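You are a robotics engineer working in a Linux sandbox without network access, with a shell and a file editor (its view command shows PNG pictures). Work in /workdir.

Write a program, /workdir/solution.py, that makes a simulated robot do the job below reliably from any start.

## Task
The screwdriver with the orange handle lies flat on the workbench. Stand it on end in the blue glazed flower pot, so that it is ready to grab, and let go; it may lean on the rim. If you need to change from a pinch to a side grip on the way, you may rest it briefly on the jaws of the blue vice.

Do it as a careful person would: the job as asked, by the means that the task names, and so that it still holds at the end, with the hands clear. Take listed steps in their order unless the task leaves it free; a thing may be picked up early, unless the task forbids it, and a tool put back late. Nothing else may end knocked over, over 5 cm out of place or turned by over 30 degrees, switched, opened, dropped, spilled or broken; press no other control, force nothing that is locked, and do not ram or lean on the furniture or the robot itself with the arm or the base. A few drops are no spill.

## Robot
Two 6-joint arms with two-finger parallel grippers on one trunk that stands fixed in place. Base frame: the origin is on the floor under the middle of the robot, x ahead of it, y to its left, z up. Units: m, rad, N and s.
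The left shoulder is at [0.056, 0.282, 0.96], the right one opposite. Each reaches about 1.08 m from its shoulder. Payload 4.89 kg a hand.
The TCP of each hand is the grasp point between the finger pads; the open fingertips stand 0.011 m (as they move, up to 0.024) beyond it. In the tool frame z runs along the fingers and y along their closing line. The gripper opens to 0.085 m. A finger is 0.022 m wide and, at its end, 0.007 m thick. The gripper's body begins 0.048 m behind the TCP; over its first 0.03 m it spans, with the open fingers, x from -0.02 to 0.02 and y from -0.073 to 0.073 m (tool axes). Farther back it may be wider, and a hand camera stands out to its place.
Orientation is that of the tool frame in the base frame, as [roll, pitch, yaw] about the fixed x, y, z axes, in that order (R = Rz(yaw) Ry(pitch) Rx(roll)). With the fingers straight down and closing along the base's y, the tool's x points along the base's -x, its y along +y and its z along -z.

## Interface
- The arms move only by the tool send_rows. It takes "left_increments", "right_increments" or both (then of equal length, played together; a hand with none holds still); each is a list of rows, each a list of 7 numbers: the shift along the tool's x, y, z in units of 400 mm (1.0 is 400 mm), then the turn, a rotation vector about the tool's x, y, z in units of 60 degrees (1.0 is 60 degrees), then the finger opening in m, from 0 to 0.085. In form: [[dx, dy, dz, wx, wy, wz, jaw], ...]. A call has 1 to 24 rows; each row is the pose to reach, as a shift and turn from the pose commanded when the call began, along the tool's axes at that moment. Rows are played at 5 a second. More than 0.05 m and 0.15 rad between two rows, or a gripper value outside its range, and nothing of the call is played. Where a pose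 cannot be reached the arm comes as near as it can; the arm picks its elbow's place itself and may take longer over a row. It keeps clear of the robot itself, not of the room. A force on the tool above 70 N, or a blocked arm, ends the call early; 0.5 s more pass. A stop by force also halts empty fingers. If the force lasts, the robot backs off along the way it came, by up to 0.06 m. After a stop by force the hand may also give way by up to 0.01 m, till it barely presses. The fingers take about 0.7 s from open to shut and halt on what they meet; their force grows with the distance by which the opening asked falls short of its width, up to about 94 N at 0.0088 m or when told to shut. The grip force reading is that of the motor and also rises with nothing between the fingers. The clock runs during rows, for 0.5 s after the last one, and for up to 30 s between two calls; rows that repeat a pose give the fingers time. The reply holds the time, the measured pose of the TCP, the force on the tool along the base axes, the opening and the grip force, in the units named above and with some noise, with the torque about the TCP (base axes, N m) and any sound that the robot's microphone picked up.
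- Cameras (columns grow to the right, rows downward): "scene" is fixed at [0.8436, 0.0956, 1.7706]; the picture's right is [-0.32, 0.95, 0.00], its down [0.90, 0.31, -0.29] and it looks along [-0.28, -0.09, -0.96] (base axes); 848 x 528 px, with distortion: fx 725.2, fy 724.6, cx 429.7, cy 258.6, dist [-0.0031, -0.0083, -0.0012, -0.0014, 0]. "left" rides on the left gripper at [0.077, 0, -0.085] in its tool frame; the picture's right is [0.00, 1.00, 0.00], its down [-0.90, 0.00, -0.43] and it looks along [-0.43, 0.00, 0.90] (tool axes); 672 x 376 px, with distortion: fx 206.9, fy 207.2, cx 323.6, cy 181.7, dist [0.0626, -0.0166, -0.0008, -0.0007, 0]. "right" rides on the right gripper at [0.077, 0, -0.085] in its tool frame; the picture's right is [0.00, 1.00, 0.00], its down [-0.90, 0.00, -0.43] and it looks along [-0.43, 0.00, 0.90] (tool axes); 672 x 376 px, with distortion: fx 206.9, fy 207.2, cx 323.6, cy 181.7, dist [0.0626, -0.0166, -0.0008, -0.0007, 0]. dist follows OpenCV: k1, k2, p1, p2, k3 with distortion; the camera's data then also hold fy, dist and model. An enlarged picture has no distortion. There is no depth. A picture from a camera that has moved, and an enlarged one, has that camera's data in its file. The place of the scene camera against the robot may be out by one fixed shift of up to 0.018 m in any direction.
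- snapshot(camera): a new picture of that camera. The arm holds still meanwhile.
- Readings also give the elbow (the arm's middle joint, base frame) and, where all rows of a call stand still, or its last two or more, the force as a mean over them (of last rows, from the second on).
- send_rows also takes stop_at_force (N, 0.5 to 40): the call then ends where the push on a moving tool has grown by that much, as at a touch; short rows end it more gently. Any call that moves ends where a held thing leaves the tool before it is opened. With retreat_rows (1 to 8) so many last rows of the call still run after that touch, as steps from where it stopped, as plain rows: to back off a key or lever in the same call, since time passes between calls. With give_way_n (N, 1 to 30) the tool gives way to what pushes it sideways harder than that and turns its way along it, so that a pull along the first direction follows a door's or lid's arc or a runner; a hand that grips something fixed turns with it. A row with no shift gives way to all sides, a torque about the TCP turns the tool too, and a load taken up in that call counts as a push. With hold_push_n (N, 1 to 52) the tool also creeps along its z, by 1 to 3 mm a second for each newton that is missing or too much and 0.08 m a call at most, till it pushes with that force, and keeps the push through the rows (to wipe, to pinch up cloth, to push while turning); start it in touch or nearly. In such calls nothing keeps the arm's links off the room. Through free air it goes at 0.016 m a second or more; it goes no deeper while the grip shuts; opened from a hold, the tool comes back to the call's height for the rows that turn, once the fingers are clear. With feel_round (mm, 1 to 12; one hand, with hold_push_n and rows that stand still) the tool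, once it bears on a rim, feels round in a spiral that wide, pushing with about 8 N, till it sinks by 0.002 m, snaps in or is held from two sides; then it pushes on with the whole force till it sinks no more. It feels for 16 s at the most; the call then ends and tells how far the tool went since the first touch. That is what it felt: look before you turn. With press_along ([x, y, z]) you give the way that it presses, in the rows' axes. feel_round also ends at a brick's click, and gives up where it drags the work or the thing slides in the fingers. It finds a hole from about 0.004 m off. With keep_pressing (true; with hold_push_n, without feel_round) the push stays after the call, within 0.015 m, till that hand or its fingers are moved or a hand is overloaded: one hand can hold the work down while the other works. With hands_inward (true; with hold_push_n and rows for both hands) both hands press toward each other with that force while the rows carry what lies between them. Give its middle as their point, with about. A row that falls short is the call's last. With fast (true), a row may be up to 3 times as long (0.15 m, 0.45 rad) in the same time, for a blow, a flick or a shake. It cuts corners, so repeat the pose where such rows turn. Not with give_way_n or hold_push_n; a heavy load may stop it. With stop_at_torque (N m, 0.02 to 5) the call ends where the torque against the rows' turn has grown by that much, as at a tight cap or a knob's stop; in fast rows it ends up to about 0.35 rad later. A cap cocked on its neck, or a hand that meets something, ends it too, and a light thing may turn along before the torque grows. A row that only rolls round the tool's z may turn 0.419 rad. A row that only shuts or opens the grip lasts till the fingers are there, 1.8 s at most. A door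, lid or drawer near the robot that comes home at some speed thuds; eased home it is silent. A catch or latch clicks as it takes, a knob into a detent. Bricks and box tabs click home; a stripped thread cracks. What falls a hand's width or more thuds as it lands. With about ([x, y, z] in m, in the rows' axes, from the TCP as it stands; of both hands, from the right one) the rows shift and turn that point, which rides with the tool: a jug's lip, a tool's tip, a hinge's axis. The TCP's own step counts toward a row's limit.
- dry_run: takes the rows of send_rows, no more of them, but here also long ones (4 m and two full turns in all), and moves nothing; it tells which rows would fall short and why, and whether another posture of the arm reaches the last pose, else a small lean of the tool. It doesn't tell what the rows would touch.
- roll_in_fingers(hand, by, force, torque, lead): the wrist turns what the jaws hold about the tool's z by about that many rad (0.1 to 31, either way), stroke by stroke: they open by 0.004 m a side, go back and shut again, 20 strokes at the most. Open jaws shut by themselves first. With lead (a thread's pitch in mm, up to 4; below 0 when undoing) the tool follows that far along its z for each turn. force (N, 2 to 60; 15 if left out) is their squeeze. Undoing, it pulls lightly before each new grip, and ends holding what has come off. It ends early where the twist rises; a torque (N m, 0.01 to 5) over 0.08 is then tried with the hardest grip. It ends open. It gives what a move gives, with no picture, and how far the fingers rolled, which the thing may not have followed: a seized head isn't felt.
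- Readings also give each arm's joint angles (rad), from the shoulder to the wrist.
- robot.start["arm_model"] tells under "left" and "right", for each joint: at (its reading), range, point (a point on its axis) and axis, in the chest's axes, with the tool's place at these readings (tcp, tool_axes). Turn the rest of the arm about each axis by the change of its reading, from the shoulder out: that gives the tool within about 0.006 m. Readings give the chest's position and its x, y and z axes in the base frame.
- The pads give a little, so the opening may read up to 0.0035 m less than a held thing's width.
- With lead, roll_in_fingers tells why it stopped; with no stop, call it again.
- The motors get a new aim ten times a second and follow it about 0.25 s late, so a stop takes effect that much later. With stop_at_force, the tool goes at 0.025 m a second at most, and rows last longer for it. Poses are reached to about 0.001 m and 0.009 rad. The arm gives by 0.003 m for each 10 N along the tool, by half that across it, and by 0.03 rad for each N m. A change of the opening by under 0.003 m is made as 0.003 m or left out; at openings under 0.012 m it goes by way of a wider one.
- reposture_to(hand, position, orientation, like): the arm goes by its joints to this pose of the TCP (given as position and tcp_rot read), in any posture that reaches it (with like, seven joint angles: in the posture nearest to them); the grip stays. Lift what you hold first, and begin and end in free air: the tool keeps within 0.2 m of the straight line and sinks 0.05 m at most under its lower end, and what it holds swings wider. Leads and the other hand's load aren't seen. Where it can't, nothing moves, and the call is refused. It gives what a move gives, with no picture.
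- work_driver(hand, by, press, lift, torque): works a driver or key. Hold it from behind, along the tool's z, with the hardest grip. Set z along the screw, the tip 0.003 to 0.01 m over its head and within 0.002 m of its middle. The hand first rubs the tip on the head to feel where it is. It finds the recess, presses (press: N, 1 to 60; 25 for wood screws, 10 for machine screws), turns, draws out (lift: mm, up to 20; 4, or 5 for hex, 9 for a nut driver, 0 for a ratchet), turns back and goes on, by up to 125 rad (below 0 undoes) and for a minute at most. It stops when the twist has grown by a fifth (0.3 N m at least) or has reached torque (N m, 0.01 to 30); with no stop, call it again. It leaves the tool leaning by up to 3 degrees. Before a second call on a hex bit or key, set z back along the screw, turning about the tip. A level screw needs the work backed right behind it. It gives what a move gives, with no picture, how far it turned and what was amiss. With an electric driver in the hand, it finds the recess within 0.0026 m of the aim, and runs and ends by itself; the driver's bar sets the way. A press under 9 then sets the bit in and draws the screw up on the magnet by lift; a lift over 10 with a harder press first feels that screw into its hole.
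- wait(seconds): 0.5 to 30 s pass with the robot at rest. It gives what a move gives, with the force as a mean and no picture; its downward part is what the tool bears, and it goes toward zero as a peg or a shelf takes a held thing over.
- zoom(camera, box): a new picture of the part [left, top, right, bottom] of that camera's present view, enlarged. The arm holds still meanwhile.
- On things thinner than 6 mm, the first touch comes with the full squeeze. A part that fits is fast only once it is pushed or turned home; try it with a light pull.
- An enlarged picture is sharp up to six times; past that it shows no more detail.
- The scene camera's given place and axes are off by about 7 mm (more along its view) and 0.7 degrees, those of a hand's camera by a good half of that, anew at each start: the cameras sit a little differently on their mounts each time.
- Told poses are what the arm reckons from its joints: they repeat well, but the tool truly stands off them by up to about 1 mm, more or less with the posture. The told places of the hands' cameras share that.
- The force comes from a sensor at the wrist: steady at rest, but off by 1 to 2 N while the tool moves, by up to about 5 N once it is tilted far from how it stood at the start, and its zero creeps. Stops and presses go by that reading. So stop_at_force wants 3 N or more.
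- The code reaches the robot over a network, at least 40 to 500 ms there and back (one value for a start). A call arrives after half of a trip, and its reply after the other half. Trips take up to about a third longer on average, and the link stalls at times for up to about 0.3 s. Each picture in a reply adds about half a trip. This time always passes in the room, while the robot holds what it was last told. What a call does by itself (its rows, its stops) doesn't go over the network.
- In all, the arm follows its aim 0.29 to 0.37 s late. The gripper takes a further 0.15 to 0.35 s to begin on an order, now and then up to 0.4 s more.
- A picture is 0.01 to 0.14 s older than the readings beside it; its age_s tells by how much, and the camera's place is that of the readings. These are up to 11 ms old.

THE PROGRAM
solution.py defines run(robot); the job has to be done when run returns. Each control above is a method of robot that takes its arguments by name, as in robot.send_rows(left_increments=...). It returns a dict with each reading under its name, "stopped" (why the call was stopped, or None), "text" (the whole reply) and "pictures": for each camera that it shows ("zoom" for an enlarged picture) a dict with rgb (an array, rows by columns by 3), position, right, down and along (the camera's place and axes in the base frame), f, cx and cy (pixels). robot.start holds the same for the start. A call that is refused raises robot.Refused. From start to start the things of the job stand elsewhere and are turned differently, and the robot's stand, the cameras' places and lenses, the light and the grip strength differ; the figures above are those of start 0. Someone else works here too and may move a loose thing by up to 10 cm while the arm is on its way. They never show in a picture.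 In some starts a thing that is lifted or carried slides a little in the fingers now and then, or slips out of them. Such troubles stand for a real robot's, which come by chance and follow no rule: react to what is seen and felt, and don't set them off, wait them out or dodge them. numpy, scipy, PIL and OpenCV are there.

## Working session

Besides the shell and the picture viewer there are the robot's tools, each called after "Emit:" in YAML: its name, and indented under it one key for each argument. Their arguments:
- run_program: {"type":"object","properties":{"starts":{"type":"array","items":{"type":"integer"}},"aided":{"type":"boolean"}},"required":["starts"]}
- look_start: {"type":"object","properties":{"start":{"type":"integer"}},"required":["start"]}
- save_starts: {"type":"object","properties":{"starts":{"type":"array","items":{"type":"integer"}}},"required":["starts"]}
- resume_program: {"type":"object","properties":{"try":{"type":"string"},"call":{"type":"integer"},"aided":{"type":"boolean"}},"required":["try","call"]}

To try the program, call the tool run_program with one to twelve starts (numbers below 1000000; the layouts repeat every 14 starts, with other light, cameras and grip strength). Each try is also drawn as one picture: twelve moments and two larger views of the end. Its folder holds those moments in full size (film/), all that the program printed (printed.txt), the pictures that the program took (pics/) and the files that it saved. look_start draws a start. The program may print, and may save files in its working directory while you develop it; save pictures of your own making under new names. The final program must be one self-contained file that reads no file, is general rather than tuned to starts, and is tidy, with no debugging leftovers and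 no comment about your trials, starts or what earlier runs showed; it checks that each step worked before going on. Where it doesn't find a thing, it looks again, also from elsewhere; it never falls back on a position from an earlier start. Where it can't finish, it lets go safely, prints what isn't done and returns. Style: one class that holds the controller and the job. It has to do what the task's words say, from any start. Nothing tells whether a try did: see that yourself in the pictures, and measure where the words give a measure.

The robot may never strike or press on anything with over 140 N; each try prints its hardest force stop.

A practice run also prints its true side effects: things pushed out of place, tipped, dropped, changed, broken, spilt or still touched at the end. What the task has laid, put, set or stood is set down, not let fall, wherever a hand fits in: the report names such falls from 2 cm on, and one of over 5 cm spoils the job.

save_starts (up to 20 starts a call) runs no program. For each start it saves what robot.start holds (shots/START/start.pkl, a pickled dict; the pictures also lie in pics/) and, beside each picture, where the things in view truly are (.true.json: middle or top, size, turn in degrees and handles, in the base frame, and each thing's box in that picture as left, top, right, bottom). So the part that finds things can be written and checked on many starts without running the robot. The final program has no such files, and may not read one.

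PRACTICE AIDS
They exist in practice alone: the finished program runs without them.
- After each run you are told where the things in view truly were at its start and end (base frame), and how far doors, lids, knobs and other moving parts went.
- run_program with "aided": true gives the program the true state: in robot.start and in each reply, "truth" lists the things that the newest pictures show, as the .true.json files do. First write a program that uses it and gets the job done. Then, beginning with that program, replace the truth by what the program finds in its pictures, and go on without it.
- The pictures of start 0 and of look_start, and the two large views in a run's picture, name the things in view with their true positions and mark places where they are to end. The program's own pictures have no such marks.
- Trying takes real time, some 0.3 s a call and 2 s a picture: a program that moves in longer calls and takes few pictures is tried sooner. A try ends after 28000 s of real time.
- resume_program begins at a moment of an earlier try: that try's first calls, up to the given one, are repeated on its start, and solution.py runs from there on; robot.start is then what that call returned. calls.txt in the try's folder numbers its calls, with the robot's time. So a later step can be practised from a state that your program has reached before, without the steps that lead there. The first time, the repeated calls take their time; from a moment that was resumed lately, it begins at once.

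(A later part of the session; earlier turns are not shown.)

Emit:
run_program:
  starts: [100,101,102,103,104,105,106,107,108,109,110,111]

```text
start 100: the program ran to its end; ended at 57 s after 38 calls; force stops 0; side effects: none; picture: runs/022_start100/film.png
truly, at the start (base frame, m): cross screwdriver middle [0.853, -0.215, 0.891], turned 13.0 degrees; blue pot top [0.967, 0.196, 0.881], turned -20.0 degrees; bench vice handle middle [0.689, -0.509, 0.932], turned to 0.0 degrees (shut 0.0, open 360.0); bench vice jaw middle [0.739, -0.514, 0.957], slid to 0.0 (shut -0.02, open 0.052)
truly, at the end (base frame, m): cross screwdriver middle [0.976, 0.22, 0.959], turned -114.0 degrees; blue pot top [0.967, 0.196, 0.881], turned -20.0 degrees; bench vice handle middle [0.689, -0.509, 0.932], turned to 0.0 degrees (shut 0.0, open 360.0); bench vice jaw middle [0.739, -0.514, 0.957], slid to 0.0 (shut -0.02, open 0.052)
truly, parts that move: bench vice handle turns from 0 (shut) to 360 (open) degrees: 0 at the start, 0 to 0 on the way, 0 at the end; bench vice jaw slides from -20 (shut) to 52 (open) mm: 0 at the start, 0 to 0 on the way, 0 at the end; ultrasonic cleaner switch turns from 0 (shut) to 50 (open) degrees: -0 at the start, -0 to -0 on the way, -0 at the end; ultrasonic cleaner lid turns from 0 (shut) to 95 (open) degrees: -0 at the start, -0 to -0 on the way, -0 at the end
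The screwdriver stands in the pot.

start 101: the program ran to its end; ended at 81 s after 46 calls; force stops 0; side effects: none; picture: runs/022_start101/film.png
truly, at the start (base frame, m): cross screwdriver middle [0.745, -0.09, 0.901], turned -93.0 degrees; blue pot top [0.79, 0.108, 0.891], turned 51.0 degrees; bench vice handle middle [0.65, -0.5, 0.942], turned to 0.0 degrees (shut 0.0, open 360.0); bench vice jaw middle [0.7, -0.504, 0.967], slid to 0.0 (shut -0.02, open 0.052); glazed flower pot middle [0.79, 0.108, 0.931], turned 51.0 degrees
truly, at the end (base frame, m): cross screwdriver middle [0.816, 0.11, 0.969], turned -166.0 degrees; blue pot top [0.79, 0.108, 0.891], turned 51.0 degrees; bench vice handle middle [0.65, -0.5, 0.942], turned to 0.0 degrees (shut 0.0, open 360.0); bench vice jaw middle [0.7, -0.504, 0.967], slid to 0.0 (shut -0.02, open 0.052)
truly, parts that move: bench vice handle turns from 0 (shut) to 360 (open) degrees: 0 at the start, 0 to 0 on the way, 0 at the end; bench vice jaw slides from -20 (shut) to 52 (open) mm: 0 at the start, 0 to 0 on the way, 0 at the end; ultrasonic cleaner switch turns from 0 (shut) to 50 (open) degrees: -0 at the start, -0 to -0 on the way, -0 at the end
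Trying again: the screwdriver is no longer under the hand.
The screwdriver stands in the pot.

start 102: the program ran to its end; ended at 61 s after 36 calls; force stops 0; side effects: none; picture: runs/022_start102/film.png
truly, at the start (base frame, m): cross screwdriver middle [0.798, -0.151, 0.902], turned -13.0 degrees; blue pot top [0.839, -0.039, 0.893], turned -9.0 degrees; bench vice handle middle [0.628, -0.505, 0.943], turned to 0.0 degrees (shut 0.0, open 360.0); bench vice jaw middle [0.677, -0.51, 0.969], slid to 0.0 (shut -0.02, open 0.052)
truly, at the end (base frame, m): cross screwdriver middle [0.857, -0.057, 0.97], turned 133.0 degrees; blue pot top [0.84, -0.04, 0.893], turned -8.0 degrees; bench vice jaw middle [0.677, -0.51, 0.969], slid to 0.0 (shut -0.02, open 0.052); bench vice handle middle [0.628, -0.505, 0.943], turned to 0.0 degrees (shut 0.0, open 360.0)
truly, parts that move: bench vice handle turns from 0 (shut) to 360 (open) degrees: 0 at the start, 0 to 0 on the way, 0 at the end; bench vice jaw slides from -20 (shut) to 52 (open) mm: 0 at the start, 0 to 0 on the way, 0 at the end; ultrasonic cleaner switch turns from 0 (shut) to 50 (open) degrees: -0 at the start, -0 to -0 on the way, -0 at the end
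The screwdriver stands in the pot.

start 103: the program ran to its end; ended at 62 s after 36 calls; force stops 0; side effects: none; picture: runs/022_start103/film.png
truly, at the start (base frame, m): cross screwdriver middle [0.904, -0.31, 0.902], turned -61.0 degrees; blue pot top [0.829, -0.115, 0.892], turned -139.0 degrees; bench vice handle middle [0.703, -0.461, 0.942], turned to 0.0 degrees (shut 0.0, open 360.0); bench vice jaw middle [0.752, -0.466, 0.968], slid to 0.0 (shut -0.02, open 0.052); glazed flower pot middle [0.829, -0.115, 0.932], turned -139.0 degrees
truly, at the end (base frame, m): cross screwdriver middle [0.855, -0.115, 0.97], turned 178.0 degrees; blue pot top [0.83, -0.115, 0.892], turned -139.0 degrees; bench vice handle middle [0.703, -0.461, 0.942], turned to 0.0 degrees (shut 0.0, open 360.0); bench vice jaw middle [0.752, -0.466, 0.968], slid to 0.0 (shut -0.02, open 0.052)
truly, parts that move: bench vice handle turns from 0 (shut) to 360 (open) degrees: 0 at the start, 0 to 0 on the way, 0 at the end; bench vice jaw slides from -20 (shut) to 52 (open) mm: 0 at the start, 0 to 0 on the way, 0 at the end
The screwdriver stands in the pot.

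start 104: the program ran to its end; ended at 62 s after 36 calls; force stops 0; side effects: none; picture: runs/022_start104/film.png
truly, at the start (base frame, m): cross screwdriver middle [0.903, -0.103, 0.892], turned 94.0 degrees; blue pot top [0.756, 0.337, 0.882], turned 15.0 degrees; glazed flower pot middle [0.756, 0.337, 0.923], turned 15.0 degrees; spanner middle [0.831, 0.453, 0.881], turned 4.0 degrees; bench vice handle middle [0.732, -0.363, 0.933], turned to 0.0 degrees (shut 0.0, open 360.0); bench vice jaw middle [0.781, -0.359, 0.958], slid to 0.0 (shut -0.02, open 0.052)
truly, at the end (base frame, m): cross screwdriver middle [0.771, 0.317, 0.962], turned 141.0 degrees; blue pot top [0.756, 0.337, 0.882], turned 15.0 degrees; bench vice handle middle [0.732, -0.363, 0.933], turned to 0.0 degrees (shut 0.0, open 360.0); bench vice jaw middle [0.781, -0.359, 0.958], slid to 0.0 (shut -0.02, open 0.052); glazed flower pot middle [0.756, 0.337, 0.923], turned 15.0 degrees
truly, parts that move: bench vice handle turns from 0 (shut) to 360 (open) degrees: 0 at the start, 0 to 0 on the way, 0 at the end; bench vice jaw slides from -20 (shut) to 52 (open) mm: 0 at the start, 0 to 0 on the way, 0 at the end; garden pressure sprayer relief button slides from 0 (shut) to 6 (open) mm: -0 at the start, -0 to -0 on the way, -0 at the end; ultrasonic cleaner switch turns from 0 (shut) to 50 (open) degrees: -0 at the start, -0 to -0 on the way, -0 at the end
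The screwdriver stands in the pot.

start 105: the program ran to its end; ended at 135 s after 71 calls; force stops 0; side effects: none; picture: runs/022_start105/film.png
truly, at the start (base frame, m): cross screwdriver middle [0.926, -0.115, 0.891], turned 15.0 degrees; blue pot top [0.912, 0.172, 0.881], turned 110.0 degrees; bench vice handle middle [0.771, -0.338, 0.931], turned to 0.0 degrees (shut 0.0, open 360.0); bench vice jaw middle [0.821, -0.333, 0.957], slid to 0.0 (shut -0.02, open 0.052); spanner middle [0.868, 0.297, 0.88], turned 5.0 degrees; glazed flower pot middle [0.912, 0.172, 0.92], turned 110.0 degrees
truly, at the end (base frame, m): cross screwdriver middle [0.933, 0.153, 0.955], turned 142.0 degrees; blue pot top [0.911, 0.173, 0.881], turned 110.0 degrees; bench vice handle middle [0.771, -0.338, 0.931], turned to 0.0 degrees (shut 0.0, open 360.0); bench vice jaw middle [0.821, -0.333, 0.957], slid to 0.0 (shut -0.02, open 0.052)
truly, parts that move: bench vice handle turns from 0 (shut) to 360 (open) degrees: 0 at the start, 0 to 0 on the way, 0 at the end; bench vice jaw slides from -20 (shut) to 52 (open) mm: 0 at the start, 0 to 0 on the way, 0 at the end; garden pressure sprayer relief button slides from 0 (shut) to 6 (open) mm: -0 at the start, -0 to -0 on the way, -0 at the end; garden pressure sprayer pump handle slides from 0 (shut) to 140 (open) mm: -0 at the start, -0 to -0 on the way, -0 at the end; ultrasonic cleaner switch turns from 0 (shut) to 50 (open) degrees: -0 at the start, -0 to -0 on the way, -0 at the end
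Trying again: the screwdriver is no longer under the hand.
Trying again: the screwdriver slipped out of the fingers.
The screwdriver stands in the pot.

start 106: the program ran to its end; ended at 139 s after 79 calls; force stops 0; side effects: none; picture: runs/022_start106/film.png
truly, at the start (base frame, m): cross screwdriver middle [0.793, 0.139, 0.894], turned -27.0 degrees; blue pot top [0.748, 0.308, 0.884], turned 175.0 degrees; glazed flower pot middle [0.748, 0.308, 0.926], turned 175.0 degrees
truly, at the end (base frame, m): cross screwdriver middle [0.76, 0.284, 0.967], turned 129.0 degrees; blue pot top [0.748, 0.308, 0.884], turned 175.0 degrees; bench vice handle middle [0.743, -0.35, 0.934], turned to 0.0 degrees (shut 0.0, open 360.0); bench vice jaw middle [0.793, -0.345, 0.96], slid to 0.0 (shut -0.02, open 0.052); glazed flower pot middle [0.748, 0.308, 0.926], turned 175.0 degrees
truly, parts that move: bench vice handle turns from 0 (shut) to 360 (open) degrees: 0 at the start, 0 to 0 on the way, 0 at the end; bench vice jaw slides from -20 (shut) to 52 (open) mm: 0 at the start, 0 to 0 on the way, 0 at the end; ultrasonic cleaner switch turns from 0 (shut) to 50 (open) degrees: -0 at the start, -0 to -0 on the way, -0 at the end
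Trying again: the screwdriver slipped out of the fingers.
Trying again: the screwdriver slipped out of the fingers.
The screwdriver stands in the pot.

start 107: the program ran to its end; ended at 63 s after 37 calls; force stops 0; side effects: none; picture: runs/022_start107/film.png
truly, at the start (base frame, m): cross screwdriver middle [0.859, -0.339, 0.904], turned 0.0 degrees; blue pot top [0.906, 0.065, 0.894], turned 83.0 degrees; bench vice handle middle [0.717, -0.48, 0.944], turned to 0.0 degrees (shut 0.0, open 360.0); bench vice jaw middle [0.767, -0.481, 0.97], slid to 0.0 (shut -0.02, open 0.052); glazed flower pot middle [0.906, 0.065, 0.934], turned 83.0 degrees
truly, at the end (base frame, m): cross screwdriver middle [0.924, 0.049, 0.973], turned 133.0 degrees; blue pot top [0.906, 0.065, 0.894], turned 83.0 degrees; bench vice handle middle [0.717, -0.48, 0.944], turned to 0.0 degrees (shut 0.0, open 360.0); bench vice jaw middle [0.767, -0.481, 0.97], slid to 0.0 (shut -0.02, open 0.052)
truly, parts that move: bench vice handle turns from 0 (shut) to 360 (open) degrees: 0 at the start, 0 to 0 on the way, 0 at the end; bench vice jaw slides from -20 (shut) to 52 (open) mm: 0 at the start, 0 to 0 on the way, 0 at the end; garden pressure sprayer relief button slides from 0 (shut) to 6 (open) mm: -0 at the start, -0 to -0 on the way, -0 at the end; ultrasonic cleaner switch turns from 0 (shut) to 50 (open) degrees: -0 at the start, -0 to -0 on the way, -0 at the end
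The screwdriver stands in the pot.

start 108: the program ran to its end; ended at 96 s after 54 calls; force stops 0; side effects: none; picture: runs/022_start108/film.png
truly, at the start (base frame, m): cross screwdriver middle [0.926, -0.008, 0.902], turned -68.0 degrees; blue pot top [0.77, -0.011, 0.892], turned 129.0 degrees; bench vice handle middle [0.724, -0.352, 0.942], turned to 0.0 degrees (shut 0.0, open 360.0); bench vice jaw middle [0.774, -0.346, 0.968], slid to 0.0 (shut -0.02, open 0.052); glazed flower pot middle [0.77, -0.011, 0.932], turned 129.0 degrees; spanner middle [0.807, 0.25, 0.891], turned 6.0 degrees
truly, at the end (base frame, m): cross screwdriver middle [0.788, 0.005, 0.971], turned -138.0 degrees; blue pot top [0.77, -0.012, 0.892], turned 129.0 degrees; bench vice handle middle [0.724, -0.352, 0.942], turned to 0.0 degrees (shut 0.0, open 360.0); bench vice jaw middle [0.774, -0.346, 0.968], slid to 0.0 (shut -0.02, open 0.052)
truly, parts that move: bench vice handle turns from 0 (shut) to 360 (open) degrees: 0 at the start, 0 to 0 on the way, 0 at the end; bench vice jaw slides from -20 (shut) to 52 (open) mm: 0 at the start, 0 to 0 on the way, 0 at the end; garden pressure sprayer relief button slides from 0 (shut) to 6 (open) mm: -0 at the start, -0 to -0 on the way, -0 at the end
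Trying again: the screwdriver slipped out of the fingers.
The screwdriver stands in the pot.

start 109: the program ran to its end; ended at 77 s after 48 calls; force stops 0; side effects: none; picture: runs/022_start109/film.png
truly, at the start (base frame, m): cross screwdriver middle [0.913, -0.145, 0.886], turned 57.0 degrees; blue pot top [0.842, 0.175, 0.876], turned 102.0 degrees; bench vice handle middle [0.686, -0.485, 0.926], turned to 0.0 degrees (shut 0.0, open 360.0); bench vice jaw middle [0.736, -0.489, 0.952], slid to 0.0 (shut -0.02, open 0.052); glazed flower pot middle [0.842, 0.175, 0.916], turned 102.0 degrees
truly, at the end (base frame, m): cross screwdriver middle [0.861, 0.159, 0.956], turned 141.0 degrees; blue pot top [0.843, 0.175, 0.876], turned 102.0 degrees; bench vice handle middle [0.686, -0.485, 0.926], turned to 0.0 degrees (shut 0.0, open 360.0); bench vice jaw middle [0.736, -0.489, 0.952], slid to 0.0 (shut -0.02, open 0.052)
truly, parts that move: bench vice handle turns from 0 (shut) to 360 (open) degrees: 0 at the start, 0 to 0 on the way, 0 at the end; bench vice jaw slides from -20 (shut) to 52 (open) mm: 0 at the start, 0 to 0 on the way, 0 at the end; garden pressure sprayer relief button slides from 0 (shut) to 6 (open) mm: -0 at the start, -0 to -0 on the way, -0 at the end
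Trying again: the screwdriver is no longer under the hand.
The screwdriver stands in the pot.

start 110: the program ran to its end; ended at 84 s after 48 calls; force stops 0; side effects: none; picture: runs/022_start110/film.png
truly, at the start (base frame, m): cross screwdriver middle [0.776, -0.062, 0.887], turned 102.0 degrees; blue pot top [0.84, 0.148, 0.876], turned 97.0 degrees; bench vice handle middle [0.701, -0.369, 0.926], turned to 0.0 degrees (shut 0.0, open 360.0); bench vice jaw middle [0.751, -0.367, 0.952], slid to 0.0 (shut -0.02, open 0.052); glazed flower pot middle [0.84, 0.148, 0.919], turned 97.0 degrees
truly, at the end (base frame, m): cross screwdriver middle [0.858, 0.129, 0.961], turned 143.0 degrees; blue pot top [0.839, 0.148, 0.876], turned 97.0 degrees; bench vice handle middle [0.701, -0.369, 0.926], turned to 0.0 degrees (shut 0.0, open 360.0); bench vice jaw middle [0.751, -0.367, 0.952], slid to 0.0 (shut -0.02, open 0.052)
truly, parts that move: bench vice handle turns from 0 (shut) to 360 (open) degrees: 0 at the start, 0 to 0 on the way, 0 at the end; bench vice jaw slides from -20 (shut) to 52 (open) mm: 0 at the start, 0 to 0 on the way, 0 at the end; garden pressure sprayer relief button slides from 0 (shut) to 6 (open) mm: -0 at the start, -0 to -0 on the way, -0 at the end; ultrasonic cleaner switch turns from 0 (shut) to 50 (open) degrees: -0 at the start, -0 to -0 on the way, -0 at the end
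Trying again: the screwdriver is no longer under the hand.
The screwdriver stands in the pot.

start 111: the program ran to its end; ended at 69 s after 36 calls; force stops 0; side effects: none; picture: runs/022_start111/film.png
truly, at the start (base frame, m): cross screwdriver middle [0.912, -0.152, 0.895], turned 4.0 degrees; blue pot top [0.919, -0.051, 0.885], turned -93.0 degrees; bench vice handle middle [0.764, -0.327, 0.935], turned to 0.0 degrees (shut 0.0, open 360.0); bench vice jaw middle [0.813, -0.322, 0.961], slid to 0.0 (shut -0.02, open 0.052); spanner middle [0.856, 0.216, 0.884], turned 6.0 degrees; glazed flower pot middle [0.919, -0.051, 0.925], turned -93.0 degrees
truly, at the end (base frame, m): cross screwdriver middle [0.929, -0.027, 0.964], turned -126.0 degrees; blue pot top [0.919, -0.05, 0.885], turned -93.0 degrees; bench vice handle middle [0.764, -0.327, 0.935], turned to 0.0 degrees (shut 0.0, open 360.0); bench vice jaw middle [0.813, -0.322, 0.961], slid to 0.0 (shut -0.02, open 0.052)
truly, parts that move: bench vice handle turns from 0 (shut) to 360 (open) degrees: 0 at the start, 0 to 0 on the way, 0 at the end; bench vice jaw slides from -20 (shut) to 52 (open) mm: 0 at the start, 0 to 0 on the way, 0 at the end; garden pressure sprayer relief button slides from 0 (shut) to 6 (open) mm: -0 at the start, -0 to -0 on the way, -0 at the end
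The screwdriver stands in the pot.
```

View /workdir/runs/022_start106/film.png

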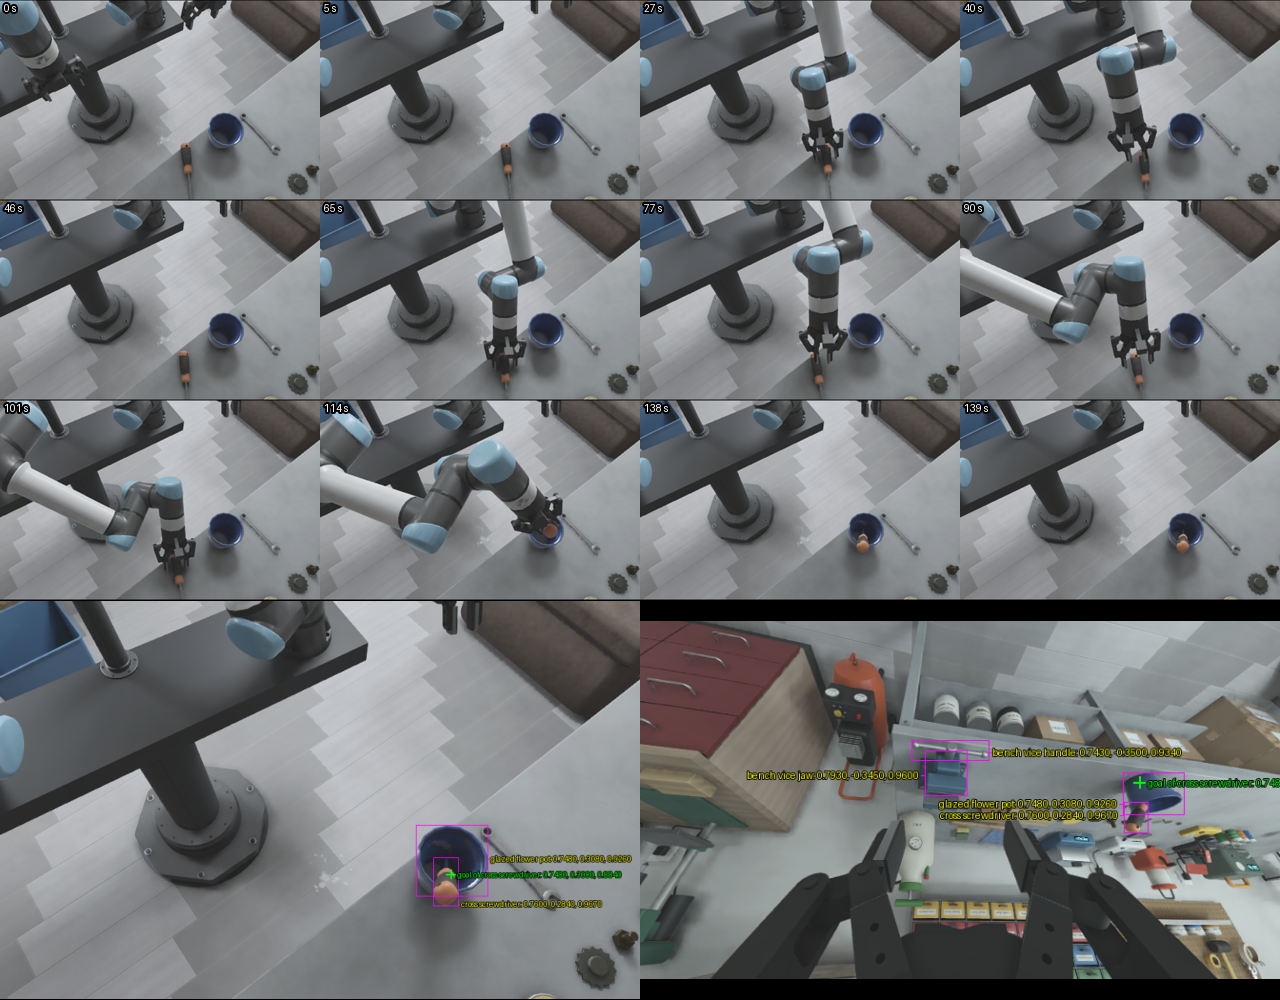

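```bash
cd /workdir; cp solution.py my/solution_022.py; ls runs/022_start106 runs/022_start106/film; cat runs/022_start106/calls.txt | cut -c1-170 | head -90
```

```text
runs/022_start106:
calls.txt
film
film.png
pics
printed.txt
solution.py

runs/022_start106/film:
00_0s.png
01_5s.png
02_27s.png
03_40s.png
04_46s.png
05_65s.png
06_77s.png
07_90s.png
08_101s.png
09_114s.png
10_138s.png
11_139s.png
1 1.9 s send_rows
2 5.0 s send_rows
3 5.2 s snapshot
4 5.5 s snapshot
5 5.8 s snapshot
6 13.1 s send_rows
7 13.3 s snapshot
8 13.6 s snapshot
9 15.6 s send_rows
10 15.8 s snapshot
11 16.1 s snapshot
12 17.6 s send_rows
13 21.6 s send_rows
14 21.8 s snapshot
15 24.1 s send_rows
16 24.4 s snapshot
17 27.3 s send_rows
18 28.5 s send_rows
19 31.9 s send_rows
20 33.5 s send_rows
21 33.7 s snapshot
22 35.8 s send_rows
23 37.8 s send_rows
24 40.2 s send_rows
25 45.4 s send_rows
26 45.6 s snapshot
27 45.9 s snapshot
28 46.2 s snapshot
29 53.2 s send_rows
30 53.4 s snapshot
31 53.7 s snapshot
32 55.2 s send_rows
33 59.0 s send_rows
34 59.2 s snapshot
35 61.7 s send_rows
36 61.9 s snapshot
37 65.2 s send_rows
38 66.3 s send_rows
39 68.5 s send_rows
40 70.3 s send_rows
41 70.5 s snapshot
42 72.6 s send_rows
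43 74.6 s send_rows
44 77.0 s send_rows
45 82.4 s send_rows
46 82.6 s snapshot
47 82.9 s snapshot
48 83.2 s snapshot
49 89.5 s send_rows
50 89.7 s snapshot
51 90.1 s snapshot
52 91.6 s send_rows
53 95.5 s send_rows
54 95.7 s snapshot
55 98.2 s send_rows
56 98.5 s snapshot
57 100.8 s send_rows
58 102.0 s send_rows
59 104.3 s send_rows
60 106.2 s send_rows
61 106.3 s snapshot
62 107.9 s send_rows
63 108.1 s snapshot
64 114.1 s send_rows
65 114.3 s snapshot
66 115.7 s send_rows
67 115.9 s snapshot
68 119.2 s send_rows
69 119.4 s snapshot
70 122.0 s send_rows
71 122.2 s snapshot
72 127.0 s send_rows
73 130.2 s send_rows
74 132.3 s send_rows
75 132.5 s snapshot
76 137.6 s send_rows
77 137.8 s snapshot
78 138.1 s snapshot
79 138.4 s snapshot
```

```bash
cd /workdir; ls runs | cut -c1-3 | uniq -c | tr '\n' ' '; for d in runs/0*; do f=$(find $d -name log.txt | head -1); [ -n "$f" ] && echo "$(basename $d) $(grep -E '^SEAT|^END' $f | tail -2 | tr '\n' ' ')"; done | grep SEAT | awk '{print $4, $0}' | sort -n | head -30; for d in runs/00[1-6]*; do echo == $d; tail -12 $d/printed.txt | cut -c1-200; done | head -120
```

```text
      1 002       3 003       1 004       1 005       1 006       4 009       6 010      12 011      12 012       1 013       1 014       1 015       1 016      12 017       1 018       1 019       1 020      12 021      12 022 18 012_start20 SEAT lean 18 tip [ 6.7 10.3  6.4] END lean 37 tip [-30.6   5.8   4.6] 
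21 012_start21 SEAT lean 21 tip [22.   8.2  1.9] END lean 42 tip [ 9.6 38.  11.3] 
23 011_start3 SEAT lean 23 tip [1.4 1.  1.2] END lean 35 tip [-25.   -3.5  -0. ] 
24 012_start15 SEAT lean 24 tip [-7.9 -1.8  8.4] END lean 142 tip [ 10.1  -4.  152.2] 
25 012_start22 SEAT lean 25 tip [-11.4   0.    9.7] END lean 44 tip [-44.3   2.6  14.1] 
26 012_start10 SEAT lean 26 tip [-10.9  -2.    9.5] END lean 42 tip [-39.8   1.6  11. ] 
26 012_start14 SEAT lean 26 tip [-11.9   0.   10.4] END lean 43 tip [-43.4   1.   13.3] 
26 012_start18 SEAT lean 26 tip [-7.5  6.8  9.7] END lean 41 tip [-27.8  27.9  11.6] 
26 012_start19 SEAT lean 26 tip [-7.7  0.  10. ] END lean 42 tip [-39.5   2.8  11.3] 
27 011_start4 SEAT lean 27 tip [-6.3  3.9  4.7] END lean 35 tip [-11.7  21.6   2.9] 
27 021_start40 SEAT lean 27 tip [20.9  5.7  3.6] END lean 36 tip [18.1 29.   5.6] 
28 012_start16 SEAT lean 28 tip [ 7.7 16.5  3.8] END lean 34 tip [ 6.6 23.9 -0.8] 
28 012_start17 SEAT lean 28 tip [-13.8  -2.8   9.7] END lean 43 tip [-39.7  -1.6  11.9] 
30 021_start36 SEAT lean 30 tip [-16.3  -3.4   3.9] END lean 38 tip [-33.4   0.    4.7] 
32 017_start24 SEAT lean 32 tip [-15.  -16.2   5.1] END lean 38 tip [-22.  -20.5   4.2] 
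32 017_start25 SEAT lean 32 tip [-18.7  14.1   3.4] END lean 38 tip [-24.4  17.8   3.1] 
33 017_start26 SEAT lean 33 tip [-15.7  17.    4.2] END lean 37 tip [-27.5  15.7   3.3] 
33 017_start28 SEAT lean 33 tip [-17.2  15.8   4.2] END lean 39 tip [-26.   21.6   5.2] 
33 017_start30 SEAT lean 33 tip [ -4.4 -23.9   6. ] END lean 37 tip [-11.7 -31.4   5.8] 
33 017_start31 SEAT lean 33 tip [-21.7  -0.8   4.5] END lean 38 tip [-29.8  -1.9   3.5] 
33 017_start32 SEAT lean 33 tip [-16.2  16.3   3.6] END lean 38 tip [-21.6  22.    4.3] 
33 017_start33 SEAT lean 33 tip [-25.9  -0.    4.9] END lean 39 tip [-32.4   2.    4.4] 
33 020_start23 SEAT lean 33 tip [-11.6  17.8   3.6] END lean 38 tip [-22.   23.2   4.4] 
33 021_start37 SEAT lean 33 tip [-20.5  13.    6.1] END lean 36 tip [-27.2  14.1   5.4] 
33 021_start38 SEAT lean 33 tip [-14.8 -14.6   4.6] END lean 39 tip [-23.5 -21.3   5.3] 
33 021_start39 SEAT lean 33 tip [-20.2  14.6   5.7] END lean 39 tip [-29.6  18.2   6.6] 
33 021_start42 SEAT lean 33 tip [-22.8   1.    4.8] END lean 38 tip [-31.5  -1.    4.2] 
33 021_start43 SEAT lean 33 tip [-20.8   7.3   3.7] END lean 37 tip [-26.4  12.1   4.2] 
33 021_start44 SEAT lean 33 tip [-27.9  -9.9   5.6] END lean 37 tip [-16.3 -26.6   6.2] 
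33 021_start45 SEAT lean 33 tip [-22.8  -0.8   5.1] END lean 39 tip [-32.4   0.    5.7] 
== runs/002_start0
right_position: [0.7999, -0.1494, 1.0481]
right_tcp_rot: [-3.142, 0.0, 3.142]
right_contact_force: [0.3, 0.1, -0.2]
right_moment: [-0.01, 0.05, 0.0]
right_grip_width: 0.0851
right_finger_force: 0.0
right_joint angles: [0.18, 0.733, 0.0, 0.801, 1.536, 1.571, 0.18]
right_elbow: [0.339, -0.3619, 1.276]
left joints allow a turn about the tool's z of: [3.142, -2.793]
chest position: [0.0002, -0.0, 0.9599]
chest axes: [[1.0, 0.0, -0.0001], [0.0, 1.0, 0.0], [0.0001, 0.0, 1.0]] ['stopped', 'text', 'time_s', 'left_position', 'left_tcp_rot', 'left_contact_force', 'left_moment', 'left_grip_width', 'left_fing
{'stopped': None, 'text': 'left hand would fall short: row 1 (row 1: joint 3 at its end (1 is at the shoulder); short by 0.259 m and 0.0 rad; no clear posture reaches the last pose from here)', 'left 
== runs/003_start1
42.6 right [ 0.7885 -0.0593  1.0267] err [ 0.0004  0.     -0.0005] F [-0.4, -2.0, 1.2] [0.2, 0.06, 0.15] w 0.0 32.8 dq 0.002 None {}
{'name': 'cross screwdriver', 'centre': [0.924, -0.226, 0.896], 'size': [0.189, 0.031, 0.028], 'yaw': -10.0, 'tilt': 0, 'foot_top_z': [0.881, 0.91], 'handles': [[0.872, -0.217, 0.895]]}
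tip [ 0.00078528  0.00046455 -0.01248012]
45.1 right [ 0.7885 -0.0594  1.0267] err [ 0.     -0.0001  0.    ] F [-0.7, -1.8, 1.0] [0.19, 0.0, 0.11] w 0.04 0.0 dq 0.002 None {'left_mean force': [-0.23, 0.02, -0.1], 'right_mean force': [-0.54, -
{'name': 'cross screwdriver', 'centre': [0.924, -0.226, 0.896], 'size': [0.189, 0.031, 0.028], 'yaw': -10.0, 'tilt': 0, 'foot_top_z': [0.881, 0.91], 'handles': [[0.872, -0.217, 0.895]]}
48.7 right [ 0.7885 -0.0594  1.0267] err [0. 0. 0.] F [-0.5, -1.9, 1.1] [0.21, 0.03, 0.14] w 0.0853 0.0 dq 0.002 None {'left_mean force': [-0.15, 0.06, -0.14], 'right_mean force': [-0.59, -1.92, 1.11]
{'name': 'cross screwdriver', 'centre': [0.924, -0.226, 0.896], 'size': [0.189, 0.031, 0.028], 'yaw': -10.0, 'tilt': 0, 'foot_top_z': [0.881, 0.91], 'handles': [[0.872, -0.217, 0.895]]}
50.5 right [ 0.7452 -0.0731  1.1651] err [ 0.0008 -0.0004 -0.    ] F [0.1, -2.2, 0.7] [0.23, 0.05, 0.16] w 0.0853 0.1 dq 0.001 None {}
{'cross screwdriver': {'name': 'cross screwdriver', 'centre': [0.924, -0.226, 0.896], 'size': [0.189, 0.031, 0.028], 'yaw': -10.0, 'tilt': 0, 'foot_top_z': [0.881, 0.91], 'handles': [[0.872, -0.217, 0
{'name': 'cross screwdriver', 'centre': [0.924, -0.226, 0.896], 'size': [0.189, 0.031, 0.028], 'yaw': -10.0, 'tilt': 0, 'foot_top_z': [0.881, 0.91], 'handles': [[0.872, -0.217, 0.895]]}
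{'name': 'cross screwdriver', 'centre': [0.924, -0.226, 0.896], 'size': [0.189, 0.031, 0.028], 'yaw': -10.0, 'tilt': 0, 'foot_top_z': [0.881, 0.91], 'handles': [[0.872, -0.217, 0.895]]}
{'name': 'cross screwdriver', 'centre': [0.924, -0.226, 0.896], 'size': [0.189, 0.031, 0.028], 'yaw': -10.0, 'tilt': 0, 'foot_top_z': [0.881, 0.91], 'handles': [[0.872, -0.217, 0.895]]}
== runs/003_start11
40.5 right [0.8148 0.1591 1.0214] err [ 0.0006 -0.0002  0.0001] F [0.3, 1.0, 0.5] [-0.09, 0.03, -0.04] w 0.0 74.8 dq 0.001 None {'hardest press of base, trunk or arm so far': '75 N', 'stops so far': 3
{'name': 'cross screwdriver', 'centre': [0.904, -0.063, 0.886], 'size': [0.194, 0.032, 0.029], 'yaw': 60.0, 'tilt': 0, 'foot_top_z': [0.871, 0.9], 'handles': [[0.878, -0.11, 0.885]]}
tip [-9.05211781e-05 -9.08553008e-04 -1.20282467e-02]
43.0 right [0.8149 0.159  1.0216] err [ 0.0001 -0.0001  0.0002] F [0.2, 1.3, 0.6] [-0.13, 0.03, -0.08] w 0.04 0.4 dq 0.002 None {'left_mean force': [-0.07, 0.06, -0.03], 'right_mean force': [0.22, 1.1
{'name': 'cross screwdriver', 'centre': [0.904, -0.063, 0.886], 'size': [0.194, 0.032, 0.029], 'yaw': 60.0, 'tilt': 0, 'foot_top_z': [0.871, 0.9], 'handles': [[0.878, -0.11, 0.885]]}
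45.5 right [0.8149 0.159  1.0216] err [0. 0. 0.] F [0.5, 0.9, 0.5] [-0.08, 0.04, -0.04] w 0.0852 0.1 dq 0.002 None {'left_mean force': [-0.03, 0.04, -0.02], 'right_mean force': [0.18, 1.08, 0.53], 'ha
{'name': 'cross screwdriver', 'centre': [0.904, -0.063, 0.886], 'size': [0.194, 0.032, 0.029], 'yaw': 60.0, 'tilt': 0, 'foot_top_z': [0.871, 0.9], 'handles': [[0.878, -0.11, 0.885]]}
47.4 right [0.7744 0.1368 1.1597] err [-0.0005  0.     -0.0005] F [-0.2, 1.4, 0.4] [-0.13, -0.06, -0.12] w 0.0852 0.0 dq 0.001 None {'hardest press of base, trunk or arm so far': '75 N', 'stops so far
{'cross screwdriver': {'name': 'cross screwdriver', 'centre': [0.904, -0.063, 0.886], 'size': [0.194, 0.032, 0.029], 'yaw': 60.0, 'tilt': 0, 'foot_top_z': [0.871, 0.9], 'handles': [[0.878, -0.11, 0.88
{'name': 'cross screwdriver', 'centre': [0.904, -0.063, 0.886], 'size': [0.194, 0.032, 0.029], 'yaw': 60.0, 'tilt': 0, 'foot_top_z': [0.871, 0.9], 'handles': [[0.878, -0.11, 0.885]]}
{'name': 'cross screwdriver', 'centre': [0.904, -0.063, 0.886], 'size': [0.194, 0.032, 0.029], 'yaw': 60.0, 'tilt': 0, 'foot_top_z': [0.871, 0.9], 'handles': [[0.878, -0.11, 0.885]]}
{'name': 'cross screwdriver', 'centre': [0.904, -0.063, 0.886], 'size': [0.194, 0.032, 0.029], 'yaw': 60.0, 'tilt': 0, 'foot_top_z': [0.871, 0.9], 'handles': [[0.878, -0.11, 0.885]]}
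== runs/003_start12
39.1 right [0.8314 0.1436 1.0439] err [0.0003 0.0004 0.012 ] F [-1.8, 0.7, -0.1] [0.08, -0.22, -0.14] w 0.0338 44.1 dq 0.002 stopped in row 12 (right hand): the force on the tool changed by as much as
{'name': 'cross screwdriver', 'centre': [0.841, 0.148, 0.98], 'size': [0.207, 0.034, 0.031], 'yaw': 8.0, 'tilt': 90, 'foot_top_z': [0.876, 1.083], 'handles': [[0.841, 0.149, 1.037]]}
tip [1.01108412e-03 2.62642235e-04 4.45364027e-05]
41.6 right [0.8313 0.1435 1.0441] err [-0.0001 -0.0001  0.0002] F [-2.3, 0.7, -0.7] [0.04, -0.23, -0.17] w 0.0407 0.1 dq 0.002 None {'left_mean force': [-0.52, 0.33, 0.62], 'right_mean force': [-2.12,
{'name': 'cross screwdriver', 'centre': [0.828, 0.14, 0.976], 'size': [0.207, 0.034, 0.031], 'yaw': 24.0, 'tilt': 101, 'foot_top_z': [0.87, 1.082], 'handles': [[0.817, 0.136, 1.032]]}
45.3 right [0.8311 0.1434 1.0443] err [-0.0002 -0.0001  0.0002] F [-2.2, 0.6, -0.2] [0.05, -0.18, -0.14] w 0.0851 0.0 dq 0.002 None {'left_mean force': [-0.53, 0.31, 0.57], 'right_mean force': [-2.21,
{'name': 'cross screwdriver', 'centre': [0.828, 0.14, 0.976], 'size': [0.207, 0.034, 0.031], 'yaw': 24.0, 'tilt': 101, 'foot_top_z': [0.87, 1.082], 'handles': [[0.817, 0.136, 1.032]]}
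47.1 right [0.7908 0.1216 1.1815] err [ 0.0002 -0.0005 -0.0008] F [-2.1, 0.9, -1.6] [0.09, -0.29, -0.18] w 0.0851 0.1 dq 0.002 None {}
{'cross screwdriver': {'name': 'cross screwdriver', 'centre': [0.811, 0.131, 0.958], 'size': [0.207, 0.034, 0.031], 'yaw': 38.0, 'tilt': 116, 'foot_top_z': [0.859, 1.057], 'handles': [[0.787, 0.112, 1
{'name': 'cross screwdriver', 'centre': [0.811, 0.131, 0.958], 'size': [0.207, 0.034, 0.031], 'yaw': 38.0, 'tilt': 116, 'foot_top_z': [0.859, 1.057], 'handles': [[0.787, 0.112, 1.006]]}
{'name': 'cross screwdriver', 'centre': [0.811, 0.131, 0.958], 'size': [0.207, 0.034, 0.031], 'yaw': 38.0, 'tilt': 116, 'foot_top_z': [0.859, 1.057], 'handles': [[0.787, 0.112, 1.006]]}
{'name': 'cross screwdriver', 'centre': [0.811, 0.131, 0.958], 'size': [0.207, 0.034, 0.031], 'yaw': 38.0, 'tilt': 116, 'foot_top_z': [0.859, 1.057], 'handles': [[0.787, 0.112, 1.006]]}
== runs/004_start12
begin 36.2 lean 0 az 0 tip [ 0.  1. 12.] [0.84, 0.149, 0.992] 90 [0.84  0.148 0.876] [-1.7, 0.1, -1.4]
down 43.7 lean 41 az -169 tip [38. 14.  4.] [0.812, 0.148, 0.959] 70 [0.84  0.147 0.876] [-1.1, 0.2, -0.6]
eased 45.7 lean 41 az -169 tip [38. 14.  4.] [0.812, 0.148, 0.959] 70 [0.84  0.147 0.876] [-1.7, 0.5, -0.6]
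open 48.7 lean 41 az -169 tip [38. 14.  4.] [0.812, 0.148, 0.959] 70 [0.84  0.147 0.876] [-1.3, 0.6, -0.8]
away 50.4 lean 41 az -169 tip [38. 14.  4.] [0.812, 0.148, 0.959] 70 [0.84  0.147 0.876] [-1.1, 1.1, -1.1]
wait 71.2 lean 41 az -169 tip [38. 14.  4.] [0.812, 0.148, 0.959] 70 [0.84  0.147 0.876] [-1.3, 1.1, -1.0]
wait 92.1 lean 41 az -169 tip [38. 14.  4.] [0.812, 0.148, 0.959] 70 [0.84  0.147 0.876] [-1.4, 1.2, -1.1]
== runs/005_start12
begin 36.2 lean 0 az 0 tip [ 0.  1. 12.] [0.84, 0.149, 0.992] 90 [0.84  0.148 0.876] [-1.7, 0.1, -1.4]
38.6 right [0.8022 0.196  1.0388] err [-0.0002 -0.0005  0.0007] F [-1.0, 0.6, -1.2] [0.07, -0.18, -0.08] w 0.0851 0.2 dq 0.002 None {}
43.7 right [0.8027 0.1966 1.0181] err [0.0003 0.0001 0.    ] F [-1.3, 0.5, -0.5] [0.05, -0.13, -0.06] w 0.0851 0.1 dq 0.002 None {}
down 43.7 lean 42 az -168 tip [43.  8.  7.] [0.814, 0.142, 0.96] 49 [0.839 0.148 0.876] [-1.3, 0.5, -0.5]
45.7 right [0.8027 0.1965 1.0182] err [ 0.     -0.0001  0.0001] F [-1.9, 0.7, -0.6] [0.03, -0.19, -0.1] w 0.0384 0.1 dq 0.003 None {}
eased 45.7 lean 42 az -168 tip [43.  8.  7.] [0.814, 0.142, 0.96] 49 [0.839 0.148 0.876] [-1.9, 0.7, -0.6]
48.7 right [0.8027 0.1966 1.0182] err [0.     0.0001 0.    ] F [-1.5, 0.9, -0.8] [0.02, -0.18, -0.11] w 0.0699 0.0 dq 0.003 None {}
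open 48.7 lean 42 az -168 tip [43.  8.  7.] [0.814, 0.142, 0.96] 49 [0.839 0.148 0.876] [-1.5, 0.9, -0.8]
50.4 right [0.7384 0.1854 1.0842] err [-0.0005  0.0001 -0.0009] F [-1.2, 1.1, -1.1] [0.01, -0.17, -0.15] w 0.0699 0.0 dq 0.002 None {}
away 50.4 lean 42 az -168 tip [43.  8.  7.] [0.814, 0.142, 0.96] 49 [0.839 0.148 0.876] [-1.2, 1.1, -1.1]
wait 71.2 lean 42 az -168 tip [43.  8.  7.] [0.814, 0.142, 0.96] 49 [0.839 0.148 0.876] [-1.0, 1.3, -1.0]
wait 92.1 lean 42 az -168 tip [43.  8.  7.] [0.814, 0.142, 0.96] 49 [0.839 0.148 0.876] [-1.1, 0.7, -1.1]
== runs/006_start12
begin 36.2 lean 0 az 0 tip [ 0.  1. 12.] [0.84, 0.149, 0.992] [[0.84, 0.149, 1.049]] 90 [0.888, 1.095] [0.84  0.148 0.876] [-1.7, 0.1, -1.4]
down 41.5 lean 23 az 117 tip [ 2. -5.  1.] [0.824, 0.179, 0.972] [[0.814, 0.199, 1.025]] 90 [0.87, 1.074] [0.84  0.148 0.876] [-0.8, 0.9, -0.4]
eased 43.2 lean 37 az 160 tip [35. -7.  2.] [0.819, 0.159, 0.96] [[0.786, 0.171, 1.006]] 79 [0.865, 1.055] [0.843 0.145 0.876] [-1.2, 0.9, -0.7]
open 46.5 lean 37 az 160 tip [35. -7.  2.] [0.819, 0.159, 0.96] [[0.786, 0.171, 1.006]] 79 [0.865, 1.055] [0.843 0.145 0.876] [-1.3, 1.1, -0.8]
away 48.1 lean 37 az 160 tip [35. -7.  2.] [0.819, 0.159, 0.96] [[0.786, 0.171, 1.006]] 79 [0.865, 1.055] [0.843 0.145 0.876] [-0.7, 1.3, -1.4]
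wait 69.0 lean 37 az 160 tip [35. -7.  2.] [0.819, 0.159, 0.96] [[0.786, 0.171, 1.006]] 79 [0.865, 1.055] [0.843 0.145 0.876] [-0.5, 1.6, -1.1]
wait 89.8 lean 37 az 160 tip [35. -7.  2.] [0.819, 0.159, 0.96] [[0.786, 0.171, 1.006]] 79 [0.865, 1.055] [0.843 0.145 0.876] [-1.0, 1.4, -1.3]
```

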